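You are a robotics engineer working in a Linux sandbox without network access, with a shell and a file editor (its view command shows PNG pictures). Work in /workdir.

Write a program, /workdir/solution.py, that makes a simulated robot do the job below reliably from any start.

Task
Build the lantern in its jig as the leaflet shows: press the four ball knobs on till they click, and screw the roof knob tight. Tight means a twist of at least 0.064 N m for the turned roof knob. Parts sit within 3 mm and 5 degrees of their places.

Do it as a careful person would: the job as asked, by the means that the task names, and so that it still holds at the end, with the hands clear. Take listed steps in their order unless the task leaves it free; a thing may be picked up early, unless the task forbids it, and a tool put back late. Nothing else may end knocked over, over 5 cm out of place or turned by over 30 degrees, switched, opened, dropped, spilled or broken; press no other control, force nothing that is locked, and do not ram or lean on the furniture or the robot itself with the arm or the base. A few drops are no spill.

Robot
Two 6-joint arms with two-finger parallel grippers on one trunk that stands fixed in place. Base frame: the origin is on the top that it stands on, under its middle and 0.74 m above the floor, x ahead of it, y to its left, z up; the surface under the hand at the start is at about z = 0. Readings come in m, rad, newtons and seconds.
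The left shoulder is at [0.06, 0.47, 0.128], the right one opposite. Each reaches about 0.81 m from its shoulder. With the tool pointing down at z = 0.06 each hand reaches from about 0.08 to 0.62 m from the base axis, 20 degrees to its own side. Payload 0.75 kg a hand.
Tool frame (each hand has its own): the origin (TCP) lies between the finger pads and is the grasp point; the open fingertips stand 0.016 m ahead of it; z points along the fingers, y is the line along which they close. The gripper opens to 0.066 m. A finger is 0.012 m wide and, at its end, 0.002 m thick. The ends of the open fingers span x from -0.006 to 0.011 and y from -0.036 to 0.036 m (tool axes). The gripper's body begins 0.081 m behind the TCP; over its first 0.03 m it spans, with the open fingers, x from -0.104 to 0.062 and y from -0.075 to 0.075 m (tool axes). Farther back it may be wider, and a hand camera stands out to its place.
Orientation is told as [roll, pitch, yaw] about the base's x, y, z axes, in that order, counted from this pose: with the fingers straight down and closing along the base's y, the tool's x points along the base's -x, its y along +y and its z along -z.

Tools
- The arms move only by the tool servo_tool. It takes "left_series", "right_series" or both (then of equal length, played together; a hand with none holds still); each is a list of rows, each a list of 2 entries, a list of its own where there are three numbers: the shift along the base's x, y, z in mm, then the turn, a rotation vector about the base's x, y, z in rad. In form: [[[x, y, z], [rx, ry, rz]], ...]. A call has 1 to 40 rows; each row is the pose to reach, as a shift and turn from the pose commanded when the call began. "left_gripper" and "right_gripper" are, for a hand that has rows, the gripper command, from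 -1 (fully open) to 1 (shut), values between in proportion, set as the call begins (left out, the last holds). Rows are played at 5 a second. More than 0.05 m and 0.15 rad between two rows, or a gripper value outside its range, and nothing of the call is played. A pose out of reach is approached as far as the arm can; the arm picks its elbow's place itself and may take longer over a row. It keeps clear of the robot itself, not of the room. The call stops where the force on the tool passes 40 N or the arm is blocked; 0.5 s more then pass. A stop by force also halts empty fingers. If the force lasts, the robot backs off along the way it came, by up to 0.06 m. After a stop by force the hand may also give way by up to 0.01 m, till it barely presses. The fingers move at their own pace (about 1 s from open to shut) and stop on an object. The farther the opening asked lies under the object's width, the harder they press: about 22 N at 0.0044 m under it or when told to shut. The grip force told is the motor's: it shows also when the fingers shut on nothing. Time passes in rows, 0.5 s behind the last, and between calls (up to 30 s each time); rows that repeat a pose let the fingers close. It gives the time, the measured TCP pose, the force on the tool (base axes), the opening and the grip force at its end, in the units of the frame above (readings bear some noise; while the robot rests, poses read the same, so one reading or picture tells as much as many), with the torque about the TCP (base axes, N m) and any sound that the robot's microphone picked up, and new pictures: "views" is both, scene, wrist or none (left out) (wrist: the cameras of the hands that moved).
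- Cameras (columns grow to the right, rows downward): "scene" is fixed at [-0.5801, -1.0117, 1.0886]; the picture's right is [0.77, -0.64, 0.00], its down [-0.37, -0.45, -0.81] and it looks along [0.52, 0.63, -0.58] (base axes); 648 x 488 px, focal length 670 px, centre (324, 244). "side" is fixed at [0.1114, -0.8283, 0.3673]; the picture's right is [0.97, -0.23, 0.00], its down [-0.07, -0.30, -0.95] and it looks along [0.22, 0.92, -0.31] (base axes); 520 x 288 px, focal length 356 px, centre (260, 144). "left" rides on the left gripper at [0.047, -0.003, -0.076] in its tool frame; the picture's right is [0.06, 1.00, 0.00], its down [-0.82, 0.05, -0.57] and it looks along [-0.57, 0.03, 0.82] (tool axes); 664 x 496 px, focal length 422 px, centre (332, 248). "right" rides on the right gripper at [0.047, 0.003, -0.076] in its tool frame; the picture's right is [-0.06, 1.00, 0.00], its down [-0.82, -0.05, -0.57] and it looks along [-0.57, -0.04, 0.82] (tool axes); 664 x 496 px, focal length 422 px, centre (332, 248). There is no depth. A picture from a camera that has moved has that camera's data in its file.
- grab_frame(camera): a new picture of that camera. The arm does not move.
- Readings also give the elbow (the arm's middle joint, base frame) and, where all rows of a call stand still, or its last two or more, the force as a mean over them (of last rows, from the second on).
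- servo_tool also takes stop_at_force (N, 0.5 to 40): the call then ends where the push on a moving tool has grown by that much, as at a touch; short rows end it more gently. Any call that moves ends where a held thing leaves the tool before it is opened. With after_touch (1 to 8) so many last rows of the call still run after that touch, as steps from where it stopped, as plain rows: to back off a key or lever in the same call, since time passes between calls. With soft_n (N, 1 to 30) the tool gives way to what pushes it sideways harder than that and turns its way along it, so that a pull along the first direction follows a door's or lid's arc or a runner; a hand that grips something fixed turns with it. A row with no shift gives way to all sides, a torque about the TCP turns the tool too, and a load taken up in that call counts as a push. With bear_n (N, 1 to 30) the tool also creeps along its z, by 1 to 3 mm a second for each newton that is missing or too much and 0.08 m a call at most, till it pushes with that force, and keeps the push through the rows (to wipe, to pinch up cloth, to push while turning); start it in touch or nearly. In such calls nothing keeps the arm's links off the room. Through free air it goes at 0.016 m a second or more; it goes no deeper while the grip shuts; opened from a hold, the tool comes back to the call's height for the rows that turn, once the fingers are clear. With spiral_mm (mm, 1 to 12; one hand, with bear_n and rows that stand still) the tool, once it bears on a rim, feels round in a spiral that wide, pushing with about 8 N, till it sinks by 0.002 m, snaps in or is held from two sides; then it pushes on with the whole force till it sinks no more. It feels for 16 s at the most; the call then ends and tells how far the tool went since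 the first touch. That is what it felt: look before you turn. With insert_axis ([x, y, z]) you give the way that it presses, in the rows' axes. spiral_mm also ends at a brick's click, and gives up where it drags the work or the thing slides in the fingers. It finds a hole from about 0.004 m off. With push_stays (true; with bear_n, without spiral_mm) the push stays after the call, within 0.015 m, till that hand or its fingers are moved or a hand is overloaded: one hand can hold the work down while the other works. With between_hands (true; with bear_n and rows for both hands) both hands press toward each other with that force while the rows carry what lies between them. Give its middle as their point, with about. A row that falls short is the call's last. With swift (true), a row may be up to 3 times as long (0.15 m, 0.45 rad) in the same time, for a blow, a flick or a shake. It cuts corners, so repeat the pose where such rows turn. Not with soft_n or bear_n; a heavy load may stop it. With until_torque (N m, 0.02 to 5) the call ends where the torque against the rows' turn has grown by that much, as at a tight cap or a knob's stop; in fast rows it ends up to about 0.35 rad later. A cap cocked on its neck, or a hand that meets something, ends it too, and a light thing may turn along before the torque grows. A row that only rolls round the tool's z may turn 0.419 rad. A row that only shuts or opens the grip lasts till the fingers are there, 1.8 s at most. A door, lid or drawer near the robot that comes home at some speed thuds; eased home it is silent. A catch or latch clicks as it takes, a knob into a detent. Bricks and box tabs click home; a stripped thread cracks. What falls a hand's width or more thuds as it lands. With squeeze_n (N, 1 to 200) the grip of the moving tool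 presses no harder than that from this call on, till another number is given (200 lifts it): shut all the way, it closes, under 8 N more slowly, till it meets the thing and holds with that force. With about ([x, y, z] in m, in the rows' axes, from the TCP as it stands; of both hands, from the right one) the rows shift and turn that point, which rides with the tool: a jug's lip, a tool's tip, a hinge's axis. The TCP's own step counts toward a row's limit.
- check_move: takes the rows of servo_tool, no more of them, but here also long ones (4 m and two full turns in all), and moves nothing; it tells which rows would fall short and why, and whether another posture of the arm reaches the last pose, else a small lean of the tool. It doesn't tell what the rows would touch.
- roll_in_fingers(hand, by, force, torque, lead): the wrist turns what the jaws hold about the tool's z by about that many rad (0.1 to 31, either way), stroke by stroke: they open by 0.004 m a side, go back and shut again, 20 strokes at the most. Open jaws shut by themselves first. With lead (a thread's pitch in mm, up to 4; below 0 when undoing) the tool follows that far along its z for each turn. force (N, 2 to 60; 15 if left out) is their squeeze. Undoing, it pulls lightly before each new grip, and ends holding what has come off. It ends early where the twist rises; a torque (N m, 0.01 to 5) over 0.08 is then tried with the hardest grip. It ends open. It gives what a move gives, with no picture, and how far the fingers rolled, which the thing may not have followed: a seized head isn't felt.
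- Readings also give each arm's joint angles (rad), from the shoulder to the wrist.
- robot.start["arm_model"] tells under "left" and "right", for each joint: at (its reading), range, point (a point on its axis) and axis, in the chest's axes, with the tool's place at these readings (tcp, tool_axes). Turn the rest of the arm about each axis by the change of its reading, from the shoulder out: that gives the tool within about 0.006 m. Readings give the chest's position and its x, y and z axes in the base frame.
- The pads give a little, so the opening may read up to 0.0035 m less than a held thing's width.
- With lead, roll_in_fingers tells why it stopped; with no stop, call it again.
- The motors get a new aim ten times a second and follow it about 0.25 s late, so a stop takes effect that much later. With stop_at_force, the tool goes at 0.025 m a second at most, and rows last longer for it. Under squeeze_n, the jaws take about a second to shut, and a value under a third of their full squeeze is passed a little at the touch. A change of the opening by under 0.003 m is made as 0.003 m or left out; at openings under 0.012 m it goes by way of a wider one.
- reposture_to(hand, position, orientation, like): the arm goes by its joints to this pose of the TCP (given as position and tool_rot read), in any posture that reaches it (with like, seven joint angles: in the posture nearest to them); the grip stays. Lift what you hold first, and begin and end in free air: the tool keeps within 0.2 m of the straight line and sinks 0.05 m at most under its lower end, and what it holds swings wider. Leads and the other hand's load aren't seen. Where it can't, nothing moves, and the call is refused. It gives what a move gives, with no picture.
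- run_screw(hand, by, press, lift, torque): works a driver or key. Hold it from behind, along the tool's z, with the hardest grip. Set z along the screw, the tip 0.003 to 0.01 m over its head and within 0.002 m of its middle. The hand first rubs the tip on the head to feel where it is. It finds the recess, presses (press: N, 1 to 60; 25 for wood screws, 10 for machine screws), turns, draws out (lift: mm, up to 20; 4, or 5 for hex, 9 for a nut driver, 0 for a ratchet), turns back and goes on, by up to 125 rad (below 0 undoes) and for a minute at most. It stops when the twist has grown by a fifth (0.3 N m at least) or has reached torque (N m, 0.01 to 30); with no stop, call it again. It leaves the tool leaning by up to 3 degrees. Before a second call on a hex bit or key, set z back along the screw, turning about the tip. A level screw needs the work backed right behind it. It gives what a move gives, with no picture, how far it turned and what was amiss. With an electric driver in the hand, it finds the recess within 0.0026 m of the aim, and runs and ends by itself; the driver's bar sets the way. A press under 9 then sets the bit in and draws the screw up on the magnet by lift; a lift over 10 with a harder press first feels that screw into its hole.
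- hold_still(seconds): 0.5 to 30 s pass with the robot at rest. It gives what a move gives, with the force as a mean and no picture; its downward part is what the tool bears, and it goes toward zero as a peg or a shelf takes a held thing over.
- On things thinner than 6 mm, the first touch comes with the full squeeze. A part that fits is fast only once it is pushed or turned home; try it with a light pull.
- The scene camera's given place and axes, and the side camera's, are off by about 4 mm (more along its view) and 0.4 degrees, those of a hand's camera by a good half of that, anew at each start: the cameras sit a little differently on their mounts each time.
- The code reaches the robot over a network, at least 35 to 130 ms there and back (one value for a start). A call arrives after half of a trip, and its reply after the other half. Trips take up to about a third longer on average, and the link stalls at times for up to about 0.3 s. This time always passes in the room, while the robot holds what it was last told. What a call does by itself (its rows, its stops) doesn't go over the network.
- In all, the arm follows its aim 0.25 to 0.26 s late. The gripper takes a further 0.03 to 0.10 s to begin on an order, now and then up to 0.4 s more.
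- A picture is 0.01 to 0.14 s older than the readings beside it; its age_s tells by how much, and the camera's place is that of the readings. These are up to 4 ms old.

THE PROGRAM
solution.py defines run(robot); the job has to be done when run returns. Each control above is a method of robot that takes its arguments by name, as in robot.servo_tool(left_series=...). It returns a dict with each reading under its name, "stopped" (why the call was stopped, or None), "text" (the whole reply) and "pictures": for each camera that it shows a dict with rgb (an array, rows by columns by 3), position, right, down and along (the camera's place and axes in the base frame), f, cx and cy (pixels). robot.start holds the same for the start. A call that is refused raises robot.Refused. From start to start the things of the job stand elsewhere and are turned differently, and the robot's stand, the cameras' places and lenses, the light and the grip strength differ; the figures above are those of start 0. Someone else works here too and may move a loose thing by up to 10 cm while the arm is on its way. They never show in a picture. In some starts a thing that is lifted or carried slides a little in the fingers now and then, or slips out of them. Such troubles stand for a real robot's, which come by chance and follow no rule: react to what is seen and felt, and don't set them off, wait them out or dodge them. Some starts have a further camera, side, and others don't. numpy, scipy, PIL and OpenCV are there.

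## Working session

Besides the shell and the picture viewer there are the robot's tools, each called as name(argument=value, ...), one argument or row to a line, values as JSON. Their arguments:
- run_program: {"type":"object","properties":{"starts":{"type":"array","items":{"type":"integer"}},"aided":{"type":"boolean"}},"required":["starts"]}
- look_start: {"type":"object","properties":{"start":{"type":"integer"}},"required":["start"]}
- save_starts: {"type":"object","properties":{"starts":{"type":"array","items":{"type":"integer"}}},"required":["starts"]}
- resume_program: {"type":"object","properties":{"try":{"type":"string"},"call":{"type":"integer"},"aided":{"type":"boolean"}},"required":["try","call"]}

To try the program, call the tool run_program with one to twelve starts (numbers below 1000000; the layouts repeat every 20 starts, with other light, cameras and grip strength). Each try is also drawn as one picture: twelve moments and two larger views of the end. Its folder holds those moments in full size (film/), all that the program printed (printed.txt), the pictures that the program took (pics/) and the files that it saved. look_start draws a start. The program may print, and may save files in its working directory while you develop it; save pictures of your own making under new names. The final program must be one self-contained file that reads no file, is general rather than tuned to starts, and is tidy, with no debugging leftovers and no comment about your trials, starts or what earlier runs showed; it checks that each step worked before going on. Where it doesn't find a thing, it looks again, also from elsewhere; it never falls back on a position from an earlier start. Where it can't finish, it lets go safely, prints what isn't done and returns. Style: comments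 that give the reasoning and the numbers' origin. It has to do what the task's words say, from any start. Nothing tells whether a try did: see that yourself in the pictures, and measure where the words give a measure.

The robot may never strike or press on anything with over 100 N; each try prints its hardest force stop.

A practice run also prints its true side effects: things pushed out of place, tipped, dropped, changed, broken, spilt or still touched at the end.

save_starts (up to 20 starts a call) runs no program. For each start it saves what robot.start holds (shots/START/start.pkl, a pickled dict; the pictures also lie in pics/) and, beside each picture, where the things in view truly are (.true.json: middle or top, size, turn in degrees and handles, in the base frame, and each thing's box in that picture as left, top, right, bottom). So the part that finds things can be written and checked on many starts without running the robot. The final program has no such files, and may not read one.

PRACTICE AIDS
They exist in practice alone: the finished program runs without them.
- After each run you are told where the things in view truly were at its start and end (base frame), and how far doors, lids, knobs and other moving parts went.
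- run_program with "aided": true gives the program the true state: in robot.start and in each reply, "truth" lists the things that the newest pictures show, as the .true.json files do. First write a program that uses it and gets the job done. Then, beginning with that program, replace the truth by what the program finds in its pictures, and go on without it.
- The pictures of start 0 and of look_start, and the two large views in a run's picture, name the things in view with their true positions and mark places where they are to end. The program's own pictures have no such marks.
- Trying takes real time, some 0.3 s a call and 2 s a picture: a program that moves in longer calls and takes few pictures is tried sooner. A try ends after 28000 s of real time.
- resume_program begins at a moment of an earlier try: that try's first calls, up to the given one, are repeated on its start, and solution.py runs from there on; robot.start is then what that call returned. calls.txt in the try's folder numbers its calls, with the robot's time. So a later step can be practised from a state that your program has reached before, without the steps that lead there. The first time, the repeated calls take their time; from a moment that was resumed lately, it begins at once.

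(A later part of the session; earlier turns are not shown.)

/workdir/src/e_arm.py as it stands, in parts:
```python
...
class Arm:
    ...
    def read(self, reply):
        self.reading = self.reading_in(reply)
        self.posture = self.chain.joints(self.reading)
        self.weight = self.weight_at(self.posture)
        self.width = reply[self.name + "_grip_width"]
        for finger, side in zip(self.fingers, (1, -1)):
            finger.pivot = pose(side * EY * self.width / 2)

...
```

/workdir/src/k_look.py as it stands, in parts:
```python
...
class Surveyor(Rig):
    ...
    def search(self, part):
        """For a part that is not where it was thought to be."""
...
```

run_program(
  starts=[100,101,103,104,105,106,108,111,114,116,117,119],
  aided=true,
)

```text
start 100: the program ran to its end; ended at 1679 s after 772 calls; force stops 0; side effects: none; picture: runs/020_start100/film.png
truly, at the start (base frame, m): corner post middle [0.247, 0.165, 0.083], turned -90.0 degrees; cross panel middle [0.247, 0.285, 0.064], turned -90.0 degrees; corner post middle [0.309, 0.165, 0.083], turned -90.0 degrees; cross panel middle [0.309, 0.285, 0.064], turned -90.0 degrees; corner post middle [0.371, 0.165, 0.083], turned -90.0 degrees; cross panel middle [0.371, 0.285, 0.064], turned -90.0 degrees; corner post middle [0.433, 0.165, 0.083], turned -90.0 degrees; cross panel middle [0.433, 0.285, 0.064], turned -90.0 degrees; pillar candle middle [0.486, 0.073, 0.033], turned -160.0 degrees; square top frame middle [0.3, -0.19, 0.017], turned -90.0 degrees; tin roof middle [0.496, -0.2, 0.035], turned 89.0 degrees; ball knob middle [0.409, -0.301, 0.01], turned -145.0 degrees; ball knob middle [0.365, -0.325, 0.01], turned 97.0 degrees; ball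 knob middle [0.503, -0.108, 0.01], turned -66.0 degrees; ball knob middle [0.276, -0.361, 0.01], turned -119.0 degrees; turned roof knob middle [0.496, 0.222, 0.022], turned 144.0 degrees
truly, at the end (base frame, m): corner post middle [0.375, -0.046, 0.089], turned -90.0 degrees; cross panel middle [0.264, 0.011, 0.085], turned -91.0 degrees; corner post middle [0.264, 0.066, 0.089], turned -90.0 degrees; cross panel middle [0.32, 0.066, 0.085], turned -1.0 degrees; corner post middle [0.376, 0.066, 0.089], turned -90.0 degrees; cross panel middle [0.376, 0.01, 0.085], turned -91.0 degrees; corner post middle [0.263, -0.046, 0.089], turned -90.0 degrees; cross panel middle [0.319, -0.046, 0.085], turned -1.0 degrees; pillar candle middle [0.32, 0.01, 0.052], turned 160.0 degrees; square top frame middle [0.32, 0.01, 0.151], turned 179.0 degrees; tin roof middle [0.32, 0.01, 0.183], turned 88.0 degrees; ball knob middle [0.376, 0.066, 0.166], turned -25.0 degrees; ball knob middle [0.264, 0.066, 0.166], turned 9.0 degrees; ball knob middle [0.263, -0.046, 0.166], turned -46.0 degrees; ball knob middle [0.375, -0.046, 0.166], turned 160.0 degrees; turned roof knob middle [0.32, 0.01, 0.23], turned -179.0 degrees
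The lantern is built, and its roof knob is tight.

start 101: the program ran to its end; ended at 1823 s after 849 calls; force stops 0; side effects: none; picture: runs/020_start101/film.png
truly, at the start (base frame, m): corner post middle [0.247, 0.165, 0.083], turned -90.0 degrees; cross panel middle [0.247, 0.285, 0.064], turned -90.0 degrees; corner post middle [0.309, 0.165, 0.083], turned -90.0 degrees; cross panel middle [0.309, 0.285, 0.064], turned -90.0 degrees; corner post middle [0.371, 0.165, 0.083], turned -90.0 degrees; cross panel middle [0.371, 0.285, 0.064], turned -90.0 degrees; corner post middle [0.433, 0.165, 0.083], turned -90.0 degrees; cross panel middle [0.433, 0.285, 0.064], turned -90.0 degrees; pillar candle middle [0.449, -0.138, 0.033], turned 87.0 degrees; square top frame middle [0.3, -0.19, 0.017], turned -90.0 degrees; tin roof middle [0.576, -0.295, 0.035], turned 27.0 degrees; ball knob middle [0.178, -0.058, 0.01], turned 52.0 degrees; ball knob middle [0.443, -0.054, 0.01], turned -5.0 degrees; ball knob middle [0.422, -0.25, 0.01], turned -19.0 degrees; ball knob middle [0.161, -0.22, 0.01], turned 74.0 degrees; turned roof knob middle [0.122, 0.013, 0.022], turned -73.0 degrees
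truly, at the end (base frame, m): corner post middle [0.375, -0.047, 0.089], turned -180.0 degrees; cross panel middle [0.263, 0.01, 0.085], turned -90.0 degrees; corner post middle [0.264, 0.066, 0.089], turned -90.0 degrees; cross panel middle [0.319, 0.066, 0.085], turned 0.0 degrees; corner post middle [0.375, 0.065, 0.089], turned -91.0 degrees; cross panel middle [0.319, -0.047, 0.085], turned 0.0 degrees; corner post middle [0.263, -0.046, 0.089], turned -90.0 degrees; cross panel middle [0.376, 0.009, 0.085], turned -90.0 degrees; pillar candle middle [0.319, 0.009, 0.052], turned 47.0 degrees; square top frame middle [0.319, 0.01, 0.151], turned 180.0 degrees; tin roof middle [0.319, 0.01, 0.183], turned 90.0 degrees; ball knob middle [0.376, 0.066, 0.166], turned 51.0 degrees; ball knob middle [0.264, 0.066, 0.166], turned -39.0 degrees; ball knob middle [0.263, -0.046, 0.166], turned 102.0 degrees; ball knob middle [0.375, -0.047, 0.166], turned -144.0 degrees; turned roof knob middle [0.319, 0.01, 0.23], turned -2.0 degrees
Setback with the ball knob: the right arm stopped: stopped in row 7 (right hand): the held thing left the tool; the commanded pose is now the measured one.
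The lantern is built, and its roof knob is tight.

start 103: the program ran to its end; ended at 1631 s after 733 calls; force stops 0; side effects: none; picture: runs/020_start103/film.png
truly, at the start (base frame, m): corner post middle [0.247, 0.215, 0.083], turned -90.0 degrees; cross panel middle [0.247, 0.335, 0.064], turned -90.0 degrees; corner post middle [0.309, 0.215, 0.083], turned -90.0 degrees; cross panel middle [0.309, 0.335, 0.064], turned -90.0 degrees; corner post middle [0.371, 0.215, 0.083], turned -90.0 degrees; cross panel middle [0.371, 0.335, 0.064], turned -90.0 degrees; corner post middle [0.433, 0.215, 0.083], turned -90.0 degrees; cross panel middle [0.433, 0.335, 0.064], turned -90.0 degrees; pillar candle middle [0.553, 0.396, 0.033], turned 173.0 degrees; square top frame middle [0.3, -0.14, 0.017], turned -90.0 degrees; tin roof middle [0.442, -0.202, 0.035], turned -176.0 degrees; ball knob middle [0.408, -0.285, 0.01], turned 109.0 degrees; ball knob middle [0.145, -0.016, 0.01], turned -25.0 degrees; ball knob middle [0.191, -0.176, 0.01], turned -7.0 degrees; ball knob middle [0.119, -0.18, 0.01], turned 116.0 degrees; turned roof knob middle [0.173, -0.082, 0.022], turned 149.0 degrees
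truly, at the end (base frame, m): corner post middle [0.376, 0.116, 0.089], turned -180.0 degrees; cross panel middle [0.264, 0.061, 0.085], turned 90.0 degrees; corner post middle [0.264, 0.116, 0.089], turned -90.0 degrees; cross panel middle [0.32, 0.116, 0.085], turned -1.0 degrees; corner post middle [0.264, 0.004, 0.089], turned -90.0 degrees; cross panel middle [0.376, 0.06, 0.085], turned -91.0 degrees; corner post middle [0.376, 0.004, 0.089], turned -90.0 degrees; cross panel middle [0.319, 0.004, 0.085], turned 0.0 degrees; pillar candle middle [0.32, 0.059, 0.052], turned 73.0 degrees; square top frame middle [0.32, 0.06, 0.151], turned 180.0 degrees; tin roof middle [0.32, 0.06, 0.183], turned 178.0 degrees; ball knob middle [0.376, 0.004, 0.166], turned 49.0 degrees; ball knob middle [0.264, 0.116, 0.166], turned 54.0 degrees; ball knob middle [0.264, 0.004, 0.166], turned -128.0 degrees; ball knob middle [0.376, 0.116, 0.166], turned 136.0 degrees; turned roof knob middle [0.32, 0.06, 0.23], turned 128.0 degrees
The lantern is built, and its roof knob is tight.

start 104: the program ran to its end; ended at 1709 s after 815 calls; force stops 0; side effects: none; picture: runs/020_start104/film.png
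truly, at the start (base frame, m): corner post middle [0.247, 0.115, 0.083], turned -90.0 degrees; cross panel middle [0.247, 0.235, 0.064], turned -90.0 degrees; corner post middle [0.309, 0.115, 0.083], turned -90.0 degrees; cross panel middle [0.309, 0.235, 0.064], turned -90.0 degrees; corner post middle [0.371, 0.115, 0.083], turned -90.0 degrees; cross panel middle [0.371, 0.235, 0.064], turned -90.0 degrees; corner post middle [0.433, 0.115, 0.083], turned -90.0 degrees; cross panel middle [0.433, 0.235, 0.064], turned -90.0 degrees; pillar candle middle [0.384, 0.358, 0.033], turned -44.0 degrees; square top frame middle [0.3, -0.24, 0.017], turned -90.0 degrees; tin roof middle [0.473, -0.263, 0.035], turned 136.0 degrees; ball knob middle [0.19, -0.467, 0.01], turned 8.0 degrees; ball knob middle [0.18, -0.277, 0.01], turned -139.0 degrees; ball knob middle [0.456, -0.391, 0.01], turned -132.0 degrees; ball knob middle [0.243, -0.37, 0.01], turned -96.0 degrees; turned roof knob middle [0.473, -0.1, 0.022], turned -67.0 degrees
truly, at the end (base frame, m): corner post middle [0.376, -0.097, 0.089], turned -91.0 degrees; cross panel middle [0.32, -0.097, 0.085], turned 180.0 degrees; corner post middle [0.263, -0.096, 0.089], turned 179.0 degrees; cross panel middle [0.263, -0.04, 0.085], turned -91.0 degrees; corner post middle [0.377, 0.015, 0.089], turned -91.0 degrees; cross panel middle [0.321, 0.016, 0.085], turned 0.0 degrees; corner post middle [0.265, 0.016, 0.089], turned -91.0 degrees; cross panel middle [0.376, -0.041, 0.085], turned -91.0 degrees; pillar candle middle [0.32, -0.041, 0.052], turned 15.0 degrees; square top frame middle [0.32, -0.04, 0.151], turned 180.0 degrees; tin roof middle [0.32, -0.04, 0.183], turned -90.0 degrees; ball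 knob middle [0.265, 0.016, 0.166], turned -133.0 degrees; ball knob middle [0.263, -0.096, 0.166], turned 81.0 degrees; ball knob middle [0.377, 0.015, 0.166], turned -172.0 degrees; ball knob middle [0.376, -0.097, 0.166], turned 145.0 degrees; turned roof knob middle [0.32, -0.04, 0.23], turned -48.0 degrees
The lantern is built, and its roof knob is tight.

start 105: the program ran to its end; ended at 1695 s after 774 calls; force stops 0; side effects: none; picture: runs/020_start105/film.png
truly, at the start (base frame, m): corner post middle [0.197, 0.115, 0.083], turned -90.0 degrees; cross panel middle [0.197, 0.235, 0.064], turned -90.0 degrees; corner post middle [0.259, 0.115, 0.083], turned -90.0 degrees; cross panel middle [0.259, 0.235, 0.064], turned -90.0 degrees; corner post middle [0.321, 0.115, 0.083], turned -90.0 degrees; cross panel middle [0.321, 0.235, 0.064], turned -90.0 degrees; corner post middle [0.383, 0.115, 0.083], turned -90.0 degrees; cross panel middle [0.383, 0.235, 0.064], turned -90.0 degrees; pillar candle middle [0.079, -0.056, 0.033], turned -3.0 degrees; square top frame middle [0.25, -0.24, 0.017], turned -90.0 degrees; tin roof middle [0.517, -0.341, 0.035], turned 72.0 degrees; ball knob middle [0.13, -0.122, 0.01], turned 39.0 degrees; ball knob middle [0.175, -0.367, 0.01], turned -31.0 degrees; ball knob middle [0.446, -0.241, 0.01], turned 123.0 degrees; ball knob middle [0.385, -0.202, 0.01], turned 72.0 degrees; turned roof knob middle [0.439, -0.087, 0.022], turned -15.0 degrees
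truly, at the end (base frame, m): corner post middle [0.325, -0.097, 0.089], turned -90.0 degrees; cross panel middle [0.269, -0.097, 0.085], turned 180.0 degrees; corner post middle [0.213, -0.096, 0.089], turned 179.0 degrees; cross panel middle [0.213, -0.04, 0.085], turned -90.0 degrees; corner post middle [0.326, 0.015, 0.089], turned 179.0 degrees; cross panel middle [0.326, -0.04, 0.085], turned -90.0 degrees; corner post middle [0.214, 0.016, 0.089], turned -91.0 degrees; cross panel middle [0.27, 0.016, 0.085], turned 0.0 degrees; pillar candle middle [0.269, -0.041, 0.052], turned -103.0 degrees; square top frame middle [0.27, -0.04, 0.151], turned 180.0 degrees; tin roof middle [0.27, -0.04, 0.183], turned 90.0 degrees; ball knob middle [0.325, -0.097, 0.166], turned 59.0 degrees; ball knob middle [0.326, 0.015, 0.166], turned -172.0 degrees; ball knob middle [0.214, 0.016, 0.166], turned -96.0 degrees; ball knob middle [0.213, -0.096, 0.166], turned -148.0 degrees; turned roof knob middle [0.27, -0.04, 0.23], turned -55.0 degrees
The lantern is built, and its roof knob is tight.

start 106: the program ran to its end; ended at 1621 s after 701 calls; force stops 0; side effects: none; picture: runs/020_start106/film.png
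truly, at the start (base frame, m): corner post middle [0.197, 0.265, 0.083], turned -90.0 degrees; cross panel middle [0.197, 0.385, 0.064], turned -90.0 degrees; corner post middle [0.259, 0.265, 0.083], turned -90.0 degrees; cross panel middle [0.259, 0.385, 0.064], turned -90.0 degrees; corner post middle [0.321, 0.265, 0.083], turned -90.0 degrees; cross panel middle [0.321, 0.385, 0.064], turned -90.0 degrees; corner post middle [0.383, 0.265, 0.083], turned -90.0 degrees; cross panel middle [0.383, 0.385, 0.064], turned -90.0 degrees; pillar candle middle [0.077, 0.15, 0.033], turned 135.0 degrees; square top frame middle [0.25, -0.09, 0.017], turned -90.0 degrees; tin roof middle [0.445, -0.095, 0.035], turned -94.0 degrees; ball knob middle [0.307, -0.284, 0.01], turned 69.0 degrees; ball knob middle [0.113, -0.153, 0.01], turned 133.0 degrees; ball knob middle [0.504, 0.054, 0.01], turned -3.0 degrees; ball knob middle [0.297, -0.222, 0.01], turned 35.0 degrees; turned roof knob middle [0.425, 0.121, 0.022], turned -42.0 degrees
truly, at the end (base frame, m): corner post middle [0.326, 0.166, 0.089], turned 180.0 degrees; cross panel middle [0.27, 0.166, 0.085], turned 179.0 degrees; corner post middle [0.214, 0.166, 0.089], turned -90.0 degrees; cross panel middle [0.214, 0.111, 0.085], turned -90.0 degrees; corner post middle [0.214, 0.054, 0.089], turned -90.0 degrees; cross panel middle [0.326, 0.109, 0.085], turned -91.0 degrees; corner post middle [0.326, 0.054, 0.089], turned -90.0 degrees; cross panel middle [0.269, 0.054, 0.085], turned 0.0 degrees; pillar candle middle [0.27, 0.11, 0.052], turned 33.0 degrees; square top frame middle [0.27, 0.11, 0.151], turned -91.0 degrees; tin roof middle [0.27, 0.11, 0.183], turned -2.0 degrees; ball knob middle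 [0.326, 0.054, 0.166], turned 169.0 degrees; ball knob middle [0.326, 0.166, 0.166], turned -166.0 degrees; ball knob middle [0.214, 0.166, 0.166], turned -63.0 degrees; ball knob middle [0.214, 0.054, 0.166], turned 175.0 degrees; turned roof knob middle [0.27, 0.11, 0.23], turned -13.0 degrees
The lantern is built, and its roof knob is tight.

start 108: the program ran to its end; ended at 1558 s after 723 calls; force stops 0; side effects: none; picture: runs/020_start108/film.png
truly, at the start (base frame, m): corner post middle [0.247, 0.115, 0.083], turned -90.0 degrees; cross panel middle [0.247, 0.235, 0.064], turned -90.0 degrees; corner post middle [0.309, 0.115, 0.083], turned -90.0 degrees; cross panel middle [0.309, 0.235, 0.064], turned -90.0 degrees; corner post middle [0.371, 0.115, 0.083], turned -90.0 degrees; cross panel middle [0.371, 0.235, 0.064], turned -90.0 degrees; corner post middle [0.433, 0.115, 0.083], turned -90.0 degrees; cross panel middle [0.433, 0.235, 0.064], turned -90.0 degrees; pillar candle middle [0.486, 0.023, 0.033], turned 48.0 degrees; square top frame middle [0.3, -0.24, 0.017], turned -90.0 degrees; tin roof middle [0.471, -0.204, 0.035], turned 96.0 degrees; ball knob middle [0.421, -0.289, 0.01], turned 178.0 degrees; ball knob middle [0.296, -0.414, 0.01], turned 156.0 degrees; ball knob middle [0.39, -0.381, 0.01], turned -166.0 degrees; ball knob middle [0.463, -0.331, 0.01], turned -56.0 degrees; turned roof knob middle [0.186, -0.163, 0.022], turned -35.0 degrees
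truly, at the end (base frame, m): corner post middle [0.375, -0.096, 0.089], turned -90.0 degrees; cross panel middle [0.319, -0.096, 0.085], turned 179.0 degrees; corner post middle [0.263, -0.096, 0.089], turned 180.0 degrees; cross panel middle [0.263, -0.04, 0.085], turned -91.0 degrees; corner post middle [0.376, 0.016, 0.089], turned -90.0 degrees; cross panel middle [0.32, 0.016, 0.085], turned -1.0 degrees; corner post middle [0.264, 0.016, 0.089], turned 180.0 degrees; cross panel middle [0.376, -0.041, 0.085], turned -91.0 degrees; pillar candle middle [0.32, -0.04, 0.052], turned 8.0 degrees; square top frame middle [0.32, -0.04, 0.151], turned 179.0 degrees; tin roof middle [0.32, -0.04, 0.183], turned 88.0 degrees; ball knob middle [0.263, -0.096, 0.166], turned -44.0 degrees; ball knob middle [0.264, 0.016, 0.166], turned -43.0 degrees; ball knob middle [0.376, 0.016, 0.166], turned 134.0 degrees; ball knob middle [0.375, -0.096, 0.166], turned -111.0 degrees; turned roof knob middle [0.32, -0.04, 0.23], turned 64.0 degrees
The lantern is built, and its roof knob is tight.

start 111: the program ran to its end; ended at 1758 s after 836 calls; force stops 0; side effects: none; picture: runs/020_start111/film.png
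truly, at the start (base frame, m): corner post middle [0.247, 0.165, 0.083], turned -90.0 degrees; cross panel middle [0.247, 0.285, 0.064], turned -90.0 degrees; corner post middle [0.309, 0.165, 0.083], turned -90.0 degrees; cross panel middle [0.309, 0.285, 0.064], turned -90.0 degrees; corner post middle [0.371, 0.165, 0.083], turned -90.0 degrees; cross panel middle [0.371, 0.285, 0.064], turned -90.0 degrees; corner post middle [0.433, 0.165, 0.083], turned -90.0 degrees; cross panel middle [0.433, 0.285, 0.064], turned -90.0 degrees; pillar candle middle [0.539, 0.261, 0.033], turned 35.0 degrees; square top frame middle [0.3, -0.19, 0.017], turned -90.0 degrees; tin roof middle [0.453, -0.154, 0.035], turned 156.0 degrees; ball knob middle [0.508, -0.245, 0.01], turned -110.0 degrees; ball knob middle [0.281, -0.333, 0.01], turned -119.0 degrees; ball knob middle [0.37, -0.326, 0.01], turned 21.0 degrees; ball knob middle [0.418, -0.318, 0.01], turned 80.0 degrees; turned roof knob middle [0.475, 0.096, 0.022], turned 84.0 degrees
truly, at the end (base frame, m): corner post middle [0.376, -0.046, 0.089], turned -90.0 degrees; cross panel middle [0.264, 0.011, 0.085], turned -91.0 degrees; corner post middle [0.264, 0.066, 0.089], turned -90.0 degrees; cross panel middle [0.319, -0.046, 0.085], turned -1.0 degrees; corner post middle [0.376, 0.066, 0.089], turned -90.0 degrees; cross panel middle [0.32, 0.066, 0.085], turned -1.0 degrees; corner post middle [0.264, -0.046, 0.089], turned -90.0 degrees; cross panel middle [0.376, 0.009, 0.085], turned -91.0 degrees; pillar candle middle [0.32, 0.009, 0.052], turned -5.0 degrees; square top frame middle [0.32, 0.01, 0.151], turned 179.0 degrees; tin roof middle [0.32, 0.01, 0.183], turned 178.0 degrees; ball knob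 middle [0.264, -0.046, 0.166], turned -130.0 degrees; ball knob middle [0.376, -0.046, 0.166], turned 159.0 degrees; ball knob middle [0.376, 0.066, 0.166], turned 141.0 degrees; ball knob middle [0.264, 0.066, 0.166], turned 20.0 degrees; turned roof knob middle [0.32, 0.01, 0.23], turned 113.0 degrees
The lantern is built, and its roof knob is tight.

start 114: the program ran to its end; ended at 1705 s after 750 calls; force stops 0; side effects: none; picture: runs/020_start114/film.png
truly, at the start (base frame, m): corner post middle [0.247, 0.165, 0.083], turned -90.0 degrees; cross panel middle [0.247, 0.285, 0.064], turned -90.0 degrees; corner post middle [0.309, 0.165, 0.083], turned -90.0 degrees; cross panel middle [0.309, 0.285, 0.064], turned -90.0 degrees; corner post middle [0.371, 0.165, 0.083], turned -90.0 degrees; cross panel middle [0.371, 0.285, 0.064], turned -90.0 degrees; corner post middle [0.433, 0.165, 0.083], turned -90.0 degrees; cross panel middle [0.433, 0.285, 0.064], turned -90.0 degrees; pillar candle middle [0.508, 0.081, 0.033], turned 5.0 degrees; square top frame middle [0.3, -0.19, 0.017], turned -90.0 degrees; tin roof middle [0.465, -0.286, 0.035], turned -130.0 degrees; ball knob middle [0.149, -0.084, 0.01], turned 140.0 degrees; ball knob middle [0.528, -0.134, 0.01], turned -30.0 degrees; ball knob middle [0.536, -0.057, 0.01], turned -35.0 degrees; ball knob middle [0.498, 0.002, 0.01], turned 136.0 degrees; turned roof knob middle [0.483, -0.078, 0.022], turned -2.0 degrees
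truly, at the end (base frame, m): corner post middle [0.375, -0.046, 0.089], turned -90.0 degrees; cross panel middle [0.264, 0.011, 0.085], turned -91.0 degrees; corner post middle [0.264, 0.067, 0.089], turned -90.0 degrees; cross panel middle [0.32, 0.067, 0.085], turned 0.0 degrees; corner post middle [0.376, 0.066, 0.089], turned -90.0 degrees; cross panel middle [0.376, 0.01, 0.085], turned -90.0 degrees; corner post middle [0.264, -0.045, 0.089], turned -89.0 degrees; cross panel middle [0.319, -0.045, 0.085], turned -1.0 degrees; pillar candle middle [0.32, 0.01, 0.052], turned -35.0 degrees; square top frame middle [0.32, 0.011, 0.151], turned 179.0 degrees; tin roof middle [0.32, 0.011, 0.183], turned -2.0 degrees; ball knob middle [0.264, 0.067, 0.166], turned 139.0 degrees; ball knob middle [0.264, -0.045, 0.166], turned -9.0 degrees; ball knob middle [0.376, -0.046, 0.166], turned -16.0 degrees; ball knob middle [0.376, 0.066, 0.166], turned 136.0 degrees; turned roof knob middle [0.32, 0.011, 0.23], turned -23.0 degrees
The lantern is built, and its roof knob is tight.

start 116: the program ran to its end; ended at 1730 s after 810 calls; force stops 0; side effects: none; picture: runs/020_start116/film.png
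truly, at the start (base frame, m): corner post middle [0.247, 0.165, 0.083], turned -90.0 degrees; cross panel middle [0.247, 0.285, 0.064], turned -90.0 degrees; corner post middle [0.309, 0.165, 0.083], turned -90.0 degrees; cross panel middle [0.309, 0.285, 0.064], turned -90.0 degrees; corner post middle [0.371, 0.165, 0.083], turned -90.0 degrees; cross panel middle [0.371, 0.285, 0.064], turned -90.0 degrees; corner post middle [0.433, 0.165, 0.083], turned -90.0 degrees; cross panel middle [0.433, 0.285, 0.064], turned -90.0 degrees; pillar candle middle [0.17, 0.09, 0.033], turned -38.0 degrees; square top frame middle [0.3, -0.19, 0.017], turned -90.0 degrees; tin roof middle [0.471, -0.182, 0.035], turned 100.0 degrees; ball knob middle [0.294, -0.399, 0.01], turned 180.0 degrees; ball knob middle [0.082, -0.06, 0.01], turned 110.0 degrees; ball knob middle [0.383, -0.315, 0.01], turned 72.0 degrees; ball knob middle [0.452, 0.056, 0.01], turned 109.0 degrees; turned roof knob middle [0.53, 0.034, 0.022], turned 15.0 degrees
truly, at the end (base frame, m): corner post middle [0.375, -0.047, 0.089], turned -90.0 degrees; cross panel middle [0.263, 0.01, 0.085], turned -90.0 degrees; corner post middle [0.264, 0.066, 0.089], turned -90.0 degrees; cross panel middle [0.321, 0.066, 0.085], turned 0.0 degrees; corner post middle [0.376, 0.065, 0.089], turned -90.0 degrees; cross panel middle [0.376, 0.009, 0.085], turned -90.0 degrees; corner post middle [0.263, -0.046, 0.089], turned -91.0 degrees; cross panel middle [0.32, -0.047, 0.085], turned 0.0 degrees; pillar candle middle [0.319, 0.009, 0.052], turned -99.0 degrees; square top frame middle [0.32, 0.009, 0.151], turned 180.0 degrees; tin roof middle [0.32, 0.009, 0.183], turned 90.0 degrees; ball knob middle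 [0.375, -0.047, 0.166], turned 19.0 degrees; ball knob middle [0.376, 0.065, 0.166], turned 104.0 degrees; ball knob middle [0.263, -0.046, 0.166], turned -13.0 degrees; ball knob middle [0.264, 0.066, 0.166], turned 129.0 degrees; turned roof knob middle [0.32, 0.009, 0.23], turned -5.0 degrees
The lantern is built, and its roof knob is tight.

start 117: the program ran to its end; ended at 1729 s after 833 calls; force stops 0; side effects: none; picture: runs/020_start117/film.png
truly, at the start (base frame, m): corner post middle [0.247, 0.165, 0.083], turned -90.0 degrees; cross panel middle [0.247, 0.285, 0.064], turned -90.0 degrees; corner post middle [0.309, 0.165, 0.083], turned -90.0 degrees; cross panel middle [0.309, 0.285, 0.064], turned -90.0 degrees; corner post middle [0.371, 0.165, 0.083], turned -90.0 degrees; cross panel middle [0.371, 0.285, 0.064], turned -90.0 degrees; corner post middle [0.433, 0.165, 0.083], turned -90.0 degrees; cross panel middle [0.433, 0.285, 0.064], turned -90.0 degrees; pillar candle middle [0.421, -0.166, 0.033], turned 82.0 degrees; square top frame middle [0.3, -0.19, 0.017], turned -90.0 degrees; tin roof middle [0.506, -0.284, 0.035], turned 25.0 degrees; ball knob middle [0.217, -0.354, 0.01], turned -123.0 degrees; ball knob middle [0.452, -0.017, 0.01], turned 107.0 degrees; ball knob middle [0.514, -0.013, 0.01], turned 162.0 degrees; ball knob middle [0.443, -0.077, 0.01], turned -171.0 degrees; turned roof knob middle [0.17, -0.005, 0.022], turned -132.0 degrees
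truly, at the end (base frame, m): corner post middle [0.375, -0.046, 0.089], turned -91.0 degrees; cross panel middle [0.263, 0.01, 0.085], turned -90.0 degrees; corner post middle [0.264, 0.067, 0.089], turned -90.0 degrees; cross panel middle [0.32, 0.066, 0.085], turned 0.0 degrees; corner post middle [0.376, 0.066, 0.089], turned -90.0 degrees; cross panel middle [0.376, 0.01, 0.085], turned -90.0 degrees; corner post middle [0.263, -0.045, 0.089], turned -90.0 degrees; cross panel middle [0.32, -0.046, 0.085], turned 0.0 degrees; pillar candle middle [0.32, 0.011, 0.052], turned 162.0 degrees; square top frame middle [0.319, 0.01, 0.151], turned 180.0 degrees; tin roof middle [0.32, 0.009, 0.183], turned 180.0 degrees; ball knob middle [0.375, -0.046, 0.166], turned 95.0 degrees; ball knob middle [0.264, 0.067, 0.166], turned 47.0 degrees; ball knob middle [0.376, 0.066, 0.166], turned 107.0 degrees; ball knob middle [0.263, -0.045, 0.166], turned -172.0 degrees; turned roof knob middle [0.32, 0.009, 0.23], turned -173.0 degrees
The lantern is built, and its roof knob is tight.

start 119: the program ran to its end; ended at 1663 s after 758 calls; force stops 0; side effects: none; picture: runs/020_start119/film.png
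truly, at the start (base frame, m): corner post middle [0.247, 0.115, 0.083], turned -90.0 degrees; cross panel middle [0.247, 0.235, 0.064], turned -90.0 degrees; corner post middle [0.309, 0.115, 0.083], turned -90.0 degrees; cross panel middle [0.309, 0.235, 0.064], turned -90.0 degrees; corner post middle [0.371, 0.115, 0.083], turned -90.0 degrees; cross panel middle [0.371, 0.235, 0.064], turned -90.0 degrees; corner post middle [0.433, 0.115, 0.083], turned -90.0 degrees; cross panel middle [0.433, 0.235, 0.064], turned -90.0 degrees; pillar candle middle [0.474, -0.05, 0.033], turned 151.0 degrees; square top frame middle [0.3, -0.24, 0.017], turned -90.0 degrees; tin roof middle [0.491, -0.233, 0.035], turned 160.0 degrees; ball knob middle [0.19, -0.03, 0.01], turned -9.0 degrees; ball knob middle [0.108, -0.341, 0.01], turned 110.0 degrees; ball knob middle [0.553, -0.333, 0.01], turned 117.0 degrees; ball knob middle [0.105, -0.23, 0.01], turned -105.0 degrees; turned roof knob middle [0.529, 0.059, 0.022], turned 49.0 degrees
truly, at the end (base frame, m): corner post middle [0.376, -0.096, 0.089], turned -90.0 degrees; cross panel middle [0.32, -0.097, 0.085], turned 180.0 degrees; corner post middle [0.264, -0.096, 0.089], turned 180.0 degrees; cross panel middle [0.264, -0.04, 0.085], turned -91.0 degrees; corner post middle [0.376, 0.016, 0.089], turned -90.0 degrees; cross panel middle [0.32, 0.016, 0.085], turned -1.0 degrees; corner post middle [0.264, 0.016, 0.089], turned -90.0 degrees; cross panel middle [0.376, -0.041, 0.085], turned -90.0 degrees; pillar candle middle [0.321, -0.04, 0.052], turned 131.0 degrees; square top frame middle [0.32, -0.04, 0.151], turned 180.0 degrees; tin roof middle [0.32, -0.04, 0.183], turned -92.0 degrees; ball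 knob middle [0.264, -0.096, 0.166], turned 32.0 degrees; ball knob middle [0.376, 0.016, 0.166], turned -51.0 degrees; ball knob middle [0.376, -0.096, 0.166], turned 78.0 degrees; ball knob middle [0.264, 0.016, 0.166], turned -5.0 degrees; turned roof knob middle [0.32, -0.04, 0.23], turned -6.0 degrees
The lantern is built, and its roof knob is tight.
```

```bash
cd /workdir; cp -r src bak/src020; grep -E "MISHAP|FAIL|SEARCH|gone" runs/020*/log.txt | cut -c6-200; echo; for d in runs/020*; do echo -n "${d:14} "; grep -E "pressed|snap|pop" $d/log.txt | awk '/pressed/{printf "%s ", $6} /TEXT/{printf "! "}' ; echo; done; echo; for d in runs/020*; do echo -n "${d:14} "; grep -E "STROKE h.*to -20 " $d/log.txt | awk '{printf "%s ", $10}'; grep TWIST $d/log.txt | sed -n '1p;$p' | cut -d']' -f1 | cut -d'[' -f2 | tr '\n' '|'; echo; done; grep -B12 -A22 MISHAP runs/020_start101/log.txt | cut -c1-190
```

```text
020_start100/log.txt:455/924 SEARCH ball knob
020_start101/log.txt:516/1067 MISHAP the right arm stopped: stopped in row 7 (right hand): the held thing left the tool; the commanded pose is now the measured one
020_start104/log.txt:645/1272 SEARCH roof knob
020_start116/log.txt:443/902 SEARCH ball knob
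020_start117/log.txt:452/888 SEARCH ball knob
020_start119/log.txt:605/1252 SEARCH roof knob

100 6 13 ! 17 6 13 ! 17 6 13 ! 17 6 13 17 ! 21 
101 6 13 ! 17 6 13 ! 17 6 13 17 21 ! 25 6 6 13 ! 17 
103 6 13 ! 17 6 13 17 ! 21 6 13 ! 17 6 13 ! 17 
104 6 13 ! 17 6 13 17 ! 21 6 13 ! 17 6 13 17 ! 21 
105 6 13 17 21 ! 25 6 13 ! 17 6 13 ! 17 6 13 ! 17 
106 6 13 ! 17 6 13 ! 17 6 13 17 ! 21 6 13 17 ! 21 
108 6 13 ! 17 6 13 ! 17 6 ! 13 6 13 17 ! 21 
111 6 13 ! 17 6 13 17 ! 21 6 13 ! 17 6 13 ! 17 
114 6 13 ! 17 6 ! 13 6 13 ! 17 6 13 17 ! 21 
116 6 13 17 ! 21 6 13 ! 17 6 ! 13 6 13 17 ! 21 
117 6 ! 13 6 13 17 ! 21 6 13 ! 17 6 13 17 ! 21 
119 6 13 ! 17 6 ! 13 6 13 ! 17 6 13 17 ! 21 

100 0.036 0.206 0.085 -0.2 -0.6 -1.6|-0.2 -0.6 -1.6|
101 0.096 0.059 0.019 -0.002 0.178 0.150 0.041 0.089 0.112 0.197 0.113 0.164 -0.4 -0.9 -2.1|-0.4 -0.3  0.5|
103 0.003 0.099 0.142 0.096  0.2 -0.5 -1.7| 0.2 -0.5 -1.7|
104 0.135 0.074 0.146 -0.8 -1.2 -2.3|-0.9 -0.4 -0.1|
105 0.070 0.119 0.120 -0.2 -0.8 -1.9|-0.1 -0.1 -0.0|
106 0.070 0.143 0.112 0.107 -0.3 -0.6 -1.7|-0.3 -0.6 -1.7|
108 0.145 0.186 0.192  0.4 -0.6 -1.5| 0.4 -0.6 -1.5|
111 0.081 0.036 -0.001 -0.009 0.008 0.001 0.038 0.023 0.017 -0.1 -0.6 -1.8|-0.1 -0.6 -1.8|
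114 0.168 0.124 0.113 -0.1 -0.6 -1.5|-0.1 -0.6 -1.5|
116 0.012 0.062 0.068 -0.4 -1.0 -2.0|-0.4 -0.3  0.0|
117 0.167 0.227 0.244 -0.5 -0.7 -0.9|-0.4  0.0  0.1|
119 0.013 0.107 0.076 0.082 -0.2 -0.4 -1.4|-0.2 -0.4 -1.4|
504/1047   locate ball knob [92] [36] marks [82] by [ 0.0 -0.0  0.1  0.0  0.0 -0.0]
505/1049   settle 0 [-0.5 -0.8 -1.9 -0.2 -0.1  0.2]
507/1052   locate ball knob [88] [36] marks [76] by [-0.1 -0.1  0.3  0.0 -0.0  0.0]
508/1053   settle 1 [ 0.2 -0.4  0.8 -0.2 -0.2  0.1]
511/1058   pressed right lean 25 6 w 10.7 [-0.3 -0.9 -0.1 -0.4  0.0 -0.2]
512/1060   pressed right lean 25 13 w 10.9 [-2.4 -2.9 -1.5 -1.0  0.5 -0.2]
513/1062   pressed right lean 25 17 w 11.1 [-3.1 -3.5 -2.3 -1.1  0.9 -0.3]
514/1063   pressed right lean 25 21 w 11.2 [-3.4 -3.8 -2.5 -1.2  0.7 -0.3]
515/1065 TEXT ['heard: snap']
515/1065   pressed right lean 25 25 w 12.2 [-5.8 -5.9 -5.4 -2.1  1.4 -0.1]
516/1067 STOPPED stopped in row 7 (right hand): the held thing left the tool; the commanded pose is now the measured one
516/1067 TEXT ['stopped in row 7 (right hand): the held thing left the tool; the commanded pose is now the measured one']
516/1067 MISHAP the right arm stopped: stopped in row 7 (right hand): the held thing left the tool; the commanded pose is now the measured one
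516/1067 FETCH ball knob right lean 25 cost 0.9 [0.0 0.0 8.5] [372.4 -45.9] [372.6 -45.7]
518/1070   locate ball knob [84] [36] marks [77] by [-0.8 -0.7 -0.3  0.1 -0.1 -0.2]
519/1072   settle 0 [-1.4  0.4 -2.4 -0.4  0.1  0.3]
521/1074   locate ball knob [94] [36] marks [80] by [ 0.1  0.1 -0.4 -0.0  0.0  0.0]
524/1078   settle 3 [-0.6 -0.6 -0.9 -0.4  0.5  0.1]
525/1080   gripped 20.8 [ 0.1 -0.0 -0.3  0.3 -0.4  0.0]
526/1082   stage [-0.3 -0.1  1.3  0.1 -0.2 -0.0]
527/1083   lowered [-0.2 -0.2  1.0 -0.1 -0.0 -0.1]
530/1088   locate ball knob [82] [36, 36] marks [84, 76] by [-0.2 -0.0  0.1 -0.0 -0.0 -0.0]
530/1088 PLACED ball knob [-0.2 -0.1  0.1 -0.0 -0.0  0.1]
532/1091   locate ball knob [95] [36] marks [84] by [-0.1  0.0  0.2 -0.0 -0.0 -0.0]
534/1094   settle 1 [ 1.1  0.3 -0.7 -0.2 -0.2 -0.1]
536/1097   locate ball knob [94] [36] marks [86] by [-0.1 -0.2  0.2  0.0 -0.0 -0.0]
539/1101   settle 3 [ 0.3  0.1  0.2 -0.1  0.1 -0.2]
542/1106   pressed right lean 25 6 w 9.7 [-0.5 -0.8  0.4 -0.2  0.2  0.2]
546/1112   locate ball knob [86] [36, 36] marks [83, 80] by [ 0.0  0.1 -0.3 -0.0  0.0  0.0]
546/1112 PLACED ball knob [-0.2 -0.1  0.3  0.0 -0.0  0.1]
546/1112 CHECKPOINT 15 cpu 105
546/1112 FETCH ball knob right lean 15 cost 0.7 [0.0 0.0 8.5] [ 420.1 -249.7] [260.2 -45.7]
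549/1120   locate ball knob [92] [36] marks [0] by [ 0.5 -1.0  0.0  0.0  0.0  0.0]
550/1122   settle 0 [-0.3  0.3 -1.2  0.1  0.2  0.3]
552/1124   locate ball knob [94] [36] marks [0] by [-0.2 -0.0  0.0  0.0  0.0 -0.0]
```

```bash
cd /workdir; for s in 111 101 116 100; do echo == $s; grep -E "STROKES" runs/020_start$s/log.txt; grep -E "STROKE h" runs/020_start$s/log.txt | grep -v "\[\]$" | cut -d' ' -f3- | cut -c1-170; done; for d in runs/020*; do echo -n "${d:14} "; grep -E "STROKE h" $d/log.txt | grep -v "\[\]$" | sed 's/.*\[//; s/\]//' | awk -F', ' '{d=$3-$2; while(d<0)d+=360; printf "%d ", d%360}'; echo; done
```

```text
== 111
663/1336 STROKES left lean 35 reach 75
h 0.20 to 40 w 27.7 twist 0.047 [0.18, 0.0, 0.18] [ 1.9 -0.1 -0.9  0.1 -0.1  0.5] [179.0, 179.0, 138.0]
h 0.04 to -20 w 27.0 twist 0.081 [-0.26, -0.12, 0.12] [0.0 1.3 0.7 0.4 0.3 0.0] [179.0, 177.0, 114.0]
h -0.01 to -20 w 27.0 twist 0.036 [-0.17, -0.24, 0.16] [ 0.1  0.9 -1.1  0.3  0.3  0.1] [179.0, 177.0, 112.0]
h -0.00 to -20 w 27.0 twist -0.001 [0.02, -0.08, 0.05] [-0.3  1.3 -0.9  0.2  0.3  0.0] [179.0, 177.0, 112.0]
h 0.00 to -20 w 27.0 twist -0.009 [0.05, -0.12, 0.07] [-0.2  0.1 -0.1  0.3  0.2  0.1] [179.0, 177.0, 112.0]
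h -0.05 to -20 w 27.0 twist 0.008 [0.29, 0.09, -0.01] [-0.2  0.8 -0.6  0.3  0.4 -0.1] [179.0, 177.0, 112.0]
h 0.00 to -20 w 27.0 twist 0.001 [-0.24, -0.23, 0.11] [-0.5  1.0 -0.0  0.3  0.3  0.1] [179.0, 177.0, 112.0]
h 0.01 to -20 w 27.0 twist 0.038 [-0.29, -0.18, 0.11] [-0.6  1.5 -0.1  0.4  0.4 -0.0] [179.0, 177.0, 112.0]
h -0.05 to -20 w 27.0 twist 0.023 [-0.21, -0.27, 0.16] [-0.8  1.7 -0.1  0.4  0.3 -0.1] [179.0, 177.0, 112.0]
h -0.01 to -20 w 27.0 twist 0.017 [-0.19, -0.26, 0.15] [-0.2 -0.0 -0.2  0.3  0.3  0.1] [179.0, 177.0, 112.0]
== 101
654/1347 STROKES left lean 35 reach 75
h 0.14 to 61 w 27.4 twist 0.084 [-0.04, 0.03, 0.05] [ 0.4 -0.7  0.2 -0.3 -0.0  0.3] [179.0, 89.0, 20.0]
h 0.07 to -20 w 26.9 twist 0.096 [-0.03, 0.07, 0.04] [ 0.3  1.9 -0.7  0.3  0.4  0.3] [178.0, 87.0, -5.0]
h 0.02 to -20 w 26.9 twist 0.059 [0.27, 0.09, 0.04] [-0.2  0.4  0.1  0.1  0.3  0.3] [178.0, 87.0, -6.0]
h -0.09 to -20 w 26.9 twist 0.019 [-0.16, -0.26, 0.18] [-0.0  1.1 -1.1  0.2  0.3  0.4] [178.0, 87.0, -6.0]
h 0.02 to -20 w 26.9 twist -0.002 [-0.19, -0.2, 0.11] [-0.3  0.8 -0.8  0.3  0.2  0.1] [178.0, 87.0, -6.0]
h 0.01 to -20 w 26.9 twist 0.178 [-0.28, -0.03, 0.15] [ 0.7  1.3 -0.6  0.2  0.3  0.7] [178.0, 87.0, -6.0]
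h -0.00 to -20 w 26.9 twist 0.150 [-0.3, -0.1, 0.17] [-0.5  1.2 -0.1  0.3  0.4  0.5] [178.0, 87.0, -6.0]
h -0.04 to -20 w 26.9 twist 0.041 [0.22, 0.04, 0.05] [-0.5  1.5 -0.0  0.2  0.4  0.6] [178.0, 87.0, -6.0]
h -0.04 to -20 w 26.9 twist 0.089 [0.3, 0.07, 0.09] [ 0.4 -0.1 -0.3  0.2  0.5  0.7] [178.0, 87.0, -6.0]
h -0.00 to -20 w 26.9 twist 0.112 [0.11, 0.21, -0.02] [ 0.4  1.2 -0.6  0.3  0.3  0.6] [178.0, 87.0, -6.0]
h -0.06 to -20 w 26.9 twist 0.197 [-0.24, 0.02, 0.14] [ 0.3  0.9 -0.9  0.1  0.3  0.8] [178.0, 87.0, -6.0]
h 0.02 to -20 w 26.9 twist 0.113 [-0.19, -0.14, 0.18] [-0.4  0.8 -0.6  0.3  0.3  0.8] [178.0, 87.0, -6.0]
h -0.03 to -20 w 26.9 twist 0.164 [-0.25, -0.04, 0.15] [ 0.1  0.9 -0.8 -0.1  0.4  0.7] [178.0, 87.0, -6.0]
== 116
656/1327 STROKES left lean 35 reach 75
h 0.15 to 56 w 27.7 twist 0.084 [0.24, -0.01, 0.25] [ 1.4 -0.7  0.7 -0.4 -0.2  0.6] [179.0, 88.0, 0.0]
h 0.07 to -20 w 27.0 twist 0.012 [-0.18, -0.25, 0.16] [0.6 2.4 0.2 0.0 0.2 0.2] [178.0, 87.0, -8.0]
h 0.02 to -20 w 27.0 twist 0.062 [-0.26, -0.14, 0.13] [0.8 1.9 0.4 0.0 0.2 0.4] [178.0, 87.0, -8.0]
h 0.04 to -20 w 27.1 twist 0.068 [-0.22, -0.14, 0.14] [ 1.0  1.1  0.8 -0.4  0.2  0.6] [178.0, 87.0, -8.0]
== 100
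648/1336 STROKES left lean 35 reach 75
h 0.47 to -57 w 27.6 twist -0.016 [-0.25, -0.1, 0.13] [-0.3  0.4  1.3 -0.1  0.1 -0.3] [179.0, 88.0, -156.0]
h 0.01 to -20 w 27.2 twist 0.036 [-0.09, -0.27, 0.2] [-0.2  1.2 -0.1  0.1  0.4  0.6] [179.0, 89.0, -178.0]
h -0.02 to -20 w 27.0 twist 0.206 [-0.2, -0.13, 0.27] [-0.0  1.6  0.2  0.1  0.3  0.8] [179.0, 87.0, -180.0]
h -0.05 to -20 w 27.0 twist 0.085 [0.02, -0.16, 0.19] [ 0.2  0.2  0.1 -0.0  0.4  0.5] [178.0, 87.0, 180.0]
100 116 93 93 93 
101 291 268 267 267 267 267 267 267 267 267 267 267 267 
103 337 309 309 309 
104 66 42 42 42 
105 232 215 215 
106 51 12 349 349 349 
108 344 336 336 336 
111 319 297 295 295 295 295 295 295 295 295 
114 349 339 339 339 
116 272 265 265 265 
117 36 7 7 7 
119 165 124 87 85 85 
```

```bash
cd /workdir; cat > /tmp/a.py <<'EOF'
import re,glob,numpy as np
for d in sorted(glob.glob('runs/020*')):
    t=open(d+'/log.txt').read(); F=[];T=[]
    for h,a,w,tw,m in re.findall(r'STROKE h (\S+) to (\S+) w (\S+) twist (\S+) \[(.*?)\]',t):
        (T if a=='-20' else F if float(h)>.6 else []).append((float(tw),float(m.split(',')[2])))
    F=np.array(F);T=np.array(T[1:])
    print(d[-3:],re.search('STROKES (.*)',t)[1],'free',len(F),F.mean(0).round(3),F.std(0).round(3),'tight',len(T),T.mean(0).round(3),'growth',(T.mean(0)-F.mean(0)).round(3))
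EOF
python3 /tmp/a.py
```

```text
100 left lean 35 reach 75 free 13 [-0.031  0.022] [0.029 0.098] tight 2 [0.146 0.23 ] growth [0.176 0.208]
101 left lean 35 reach 75 free 13 [-0.006 -0.015] [0.023 0.128] tight 11 [0.102 0.113] growth [0.108 0.128]
103 left lean 5 reach 135 free 7 [ 0.003 -0.016] [0.024 0.031] tight 3 [0.112 0.083] growth [0.109 0.099]
104 right lean 20 reach 84 free 12 [-0.005 -0.005] [0.021 0.069] tight 2 [0.11 0.11] growth [0.115 0.115]
105 right lean 5 reach 135 free 7 [0.    0.004] [0.026 0.022] tight 2 [0.12 0.11] growth [0.12  0.106]
106 left lean 10 reach 135 free 7 [0.031 0.021] [0.027 0.038] tight 3 [0.121 0.14 ] growth [0.09  0.119]
108 right lean 20 reach 87 free 12 [0.004 0.043] [0.033 0.103] tight 2 [0.189 0.1  ] growth [0.185 0.057]
111 left lean 35 reach 75 free 13 [-0.014  0.11 ] [0.036 0.076] tight 8 [0.014 0.1  ] growth [ 0.028 -0.01 ]
114 left lean 35 reach 75 free 13 [-0.019  0.042] [0.041 0.137] tight 2 [0.118 0.27 ] growth [0.138 0.228]
116 left lean 35 reach 75 free 13 [-0.023  0.029] [0.045 0.117] tight 2 [0.065 0.135] growth [0.088 0.106]
117 left lean 35 reach 78 free 13 [-0.01  0.04] [0.029 0.106] tight 2 [0.236 0.28 ] growth [0.245 0.24 ]
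119 right lean 20 reach 84 free 12 [-0.01   0.042] [0.029 0.085] tight 3 [0.088 0.16 ] growth [0.098 0.118]
```

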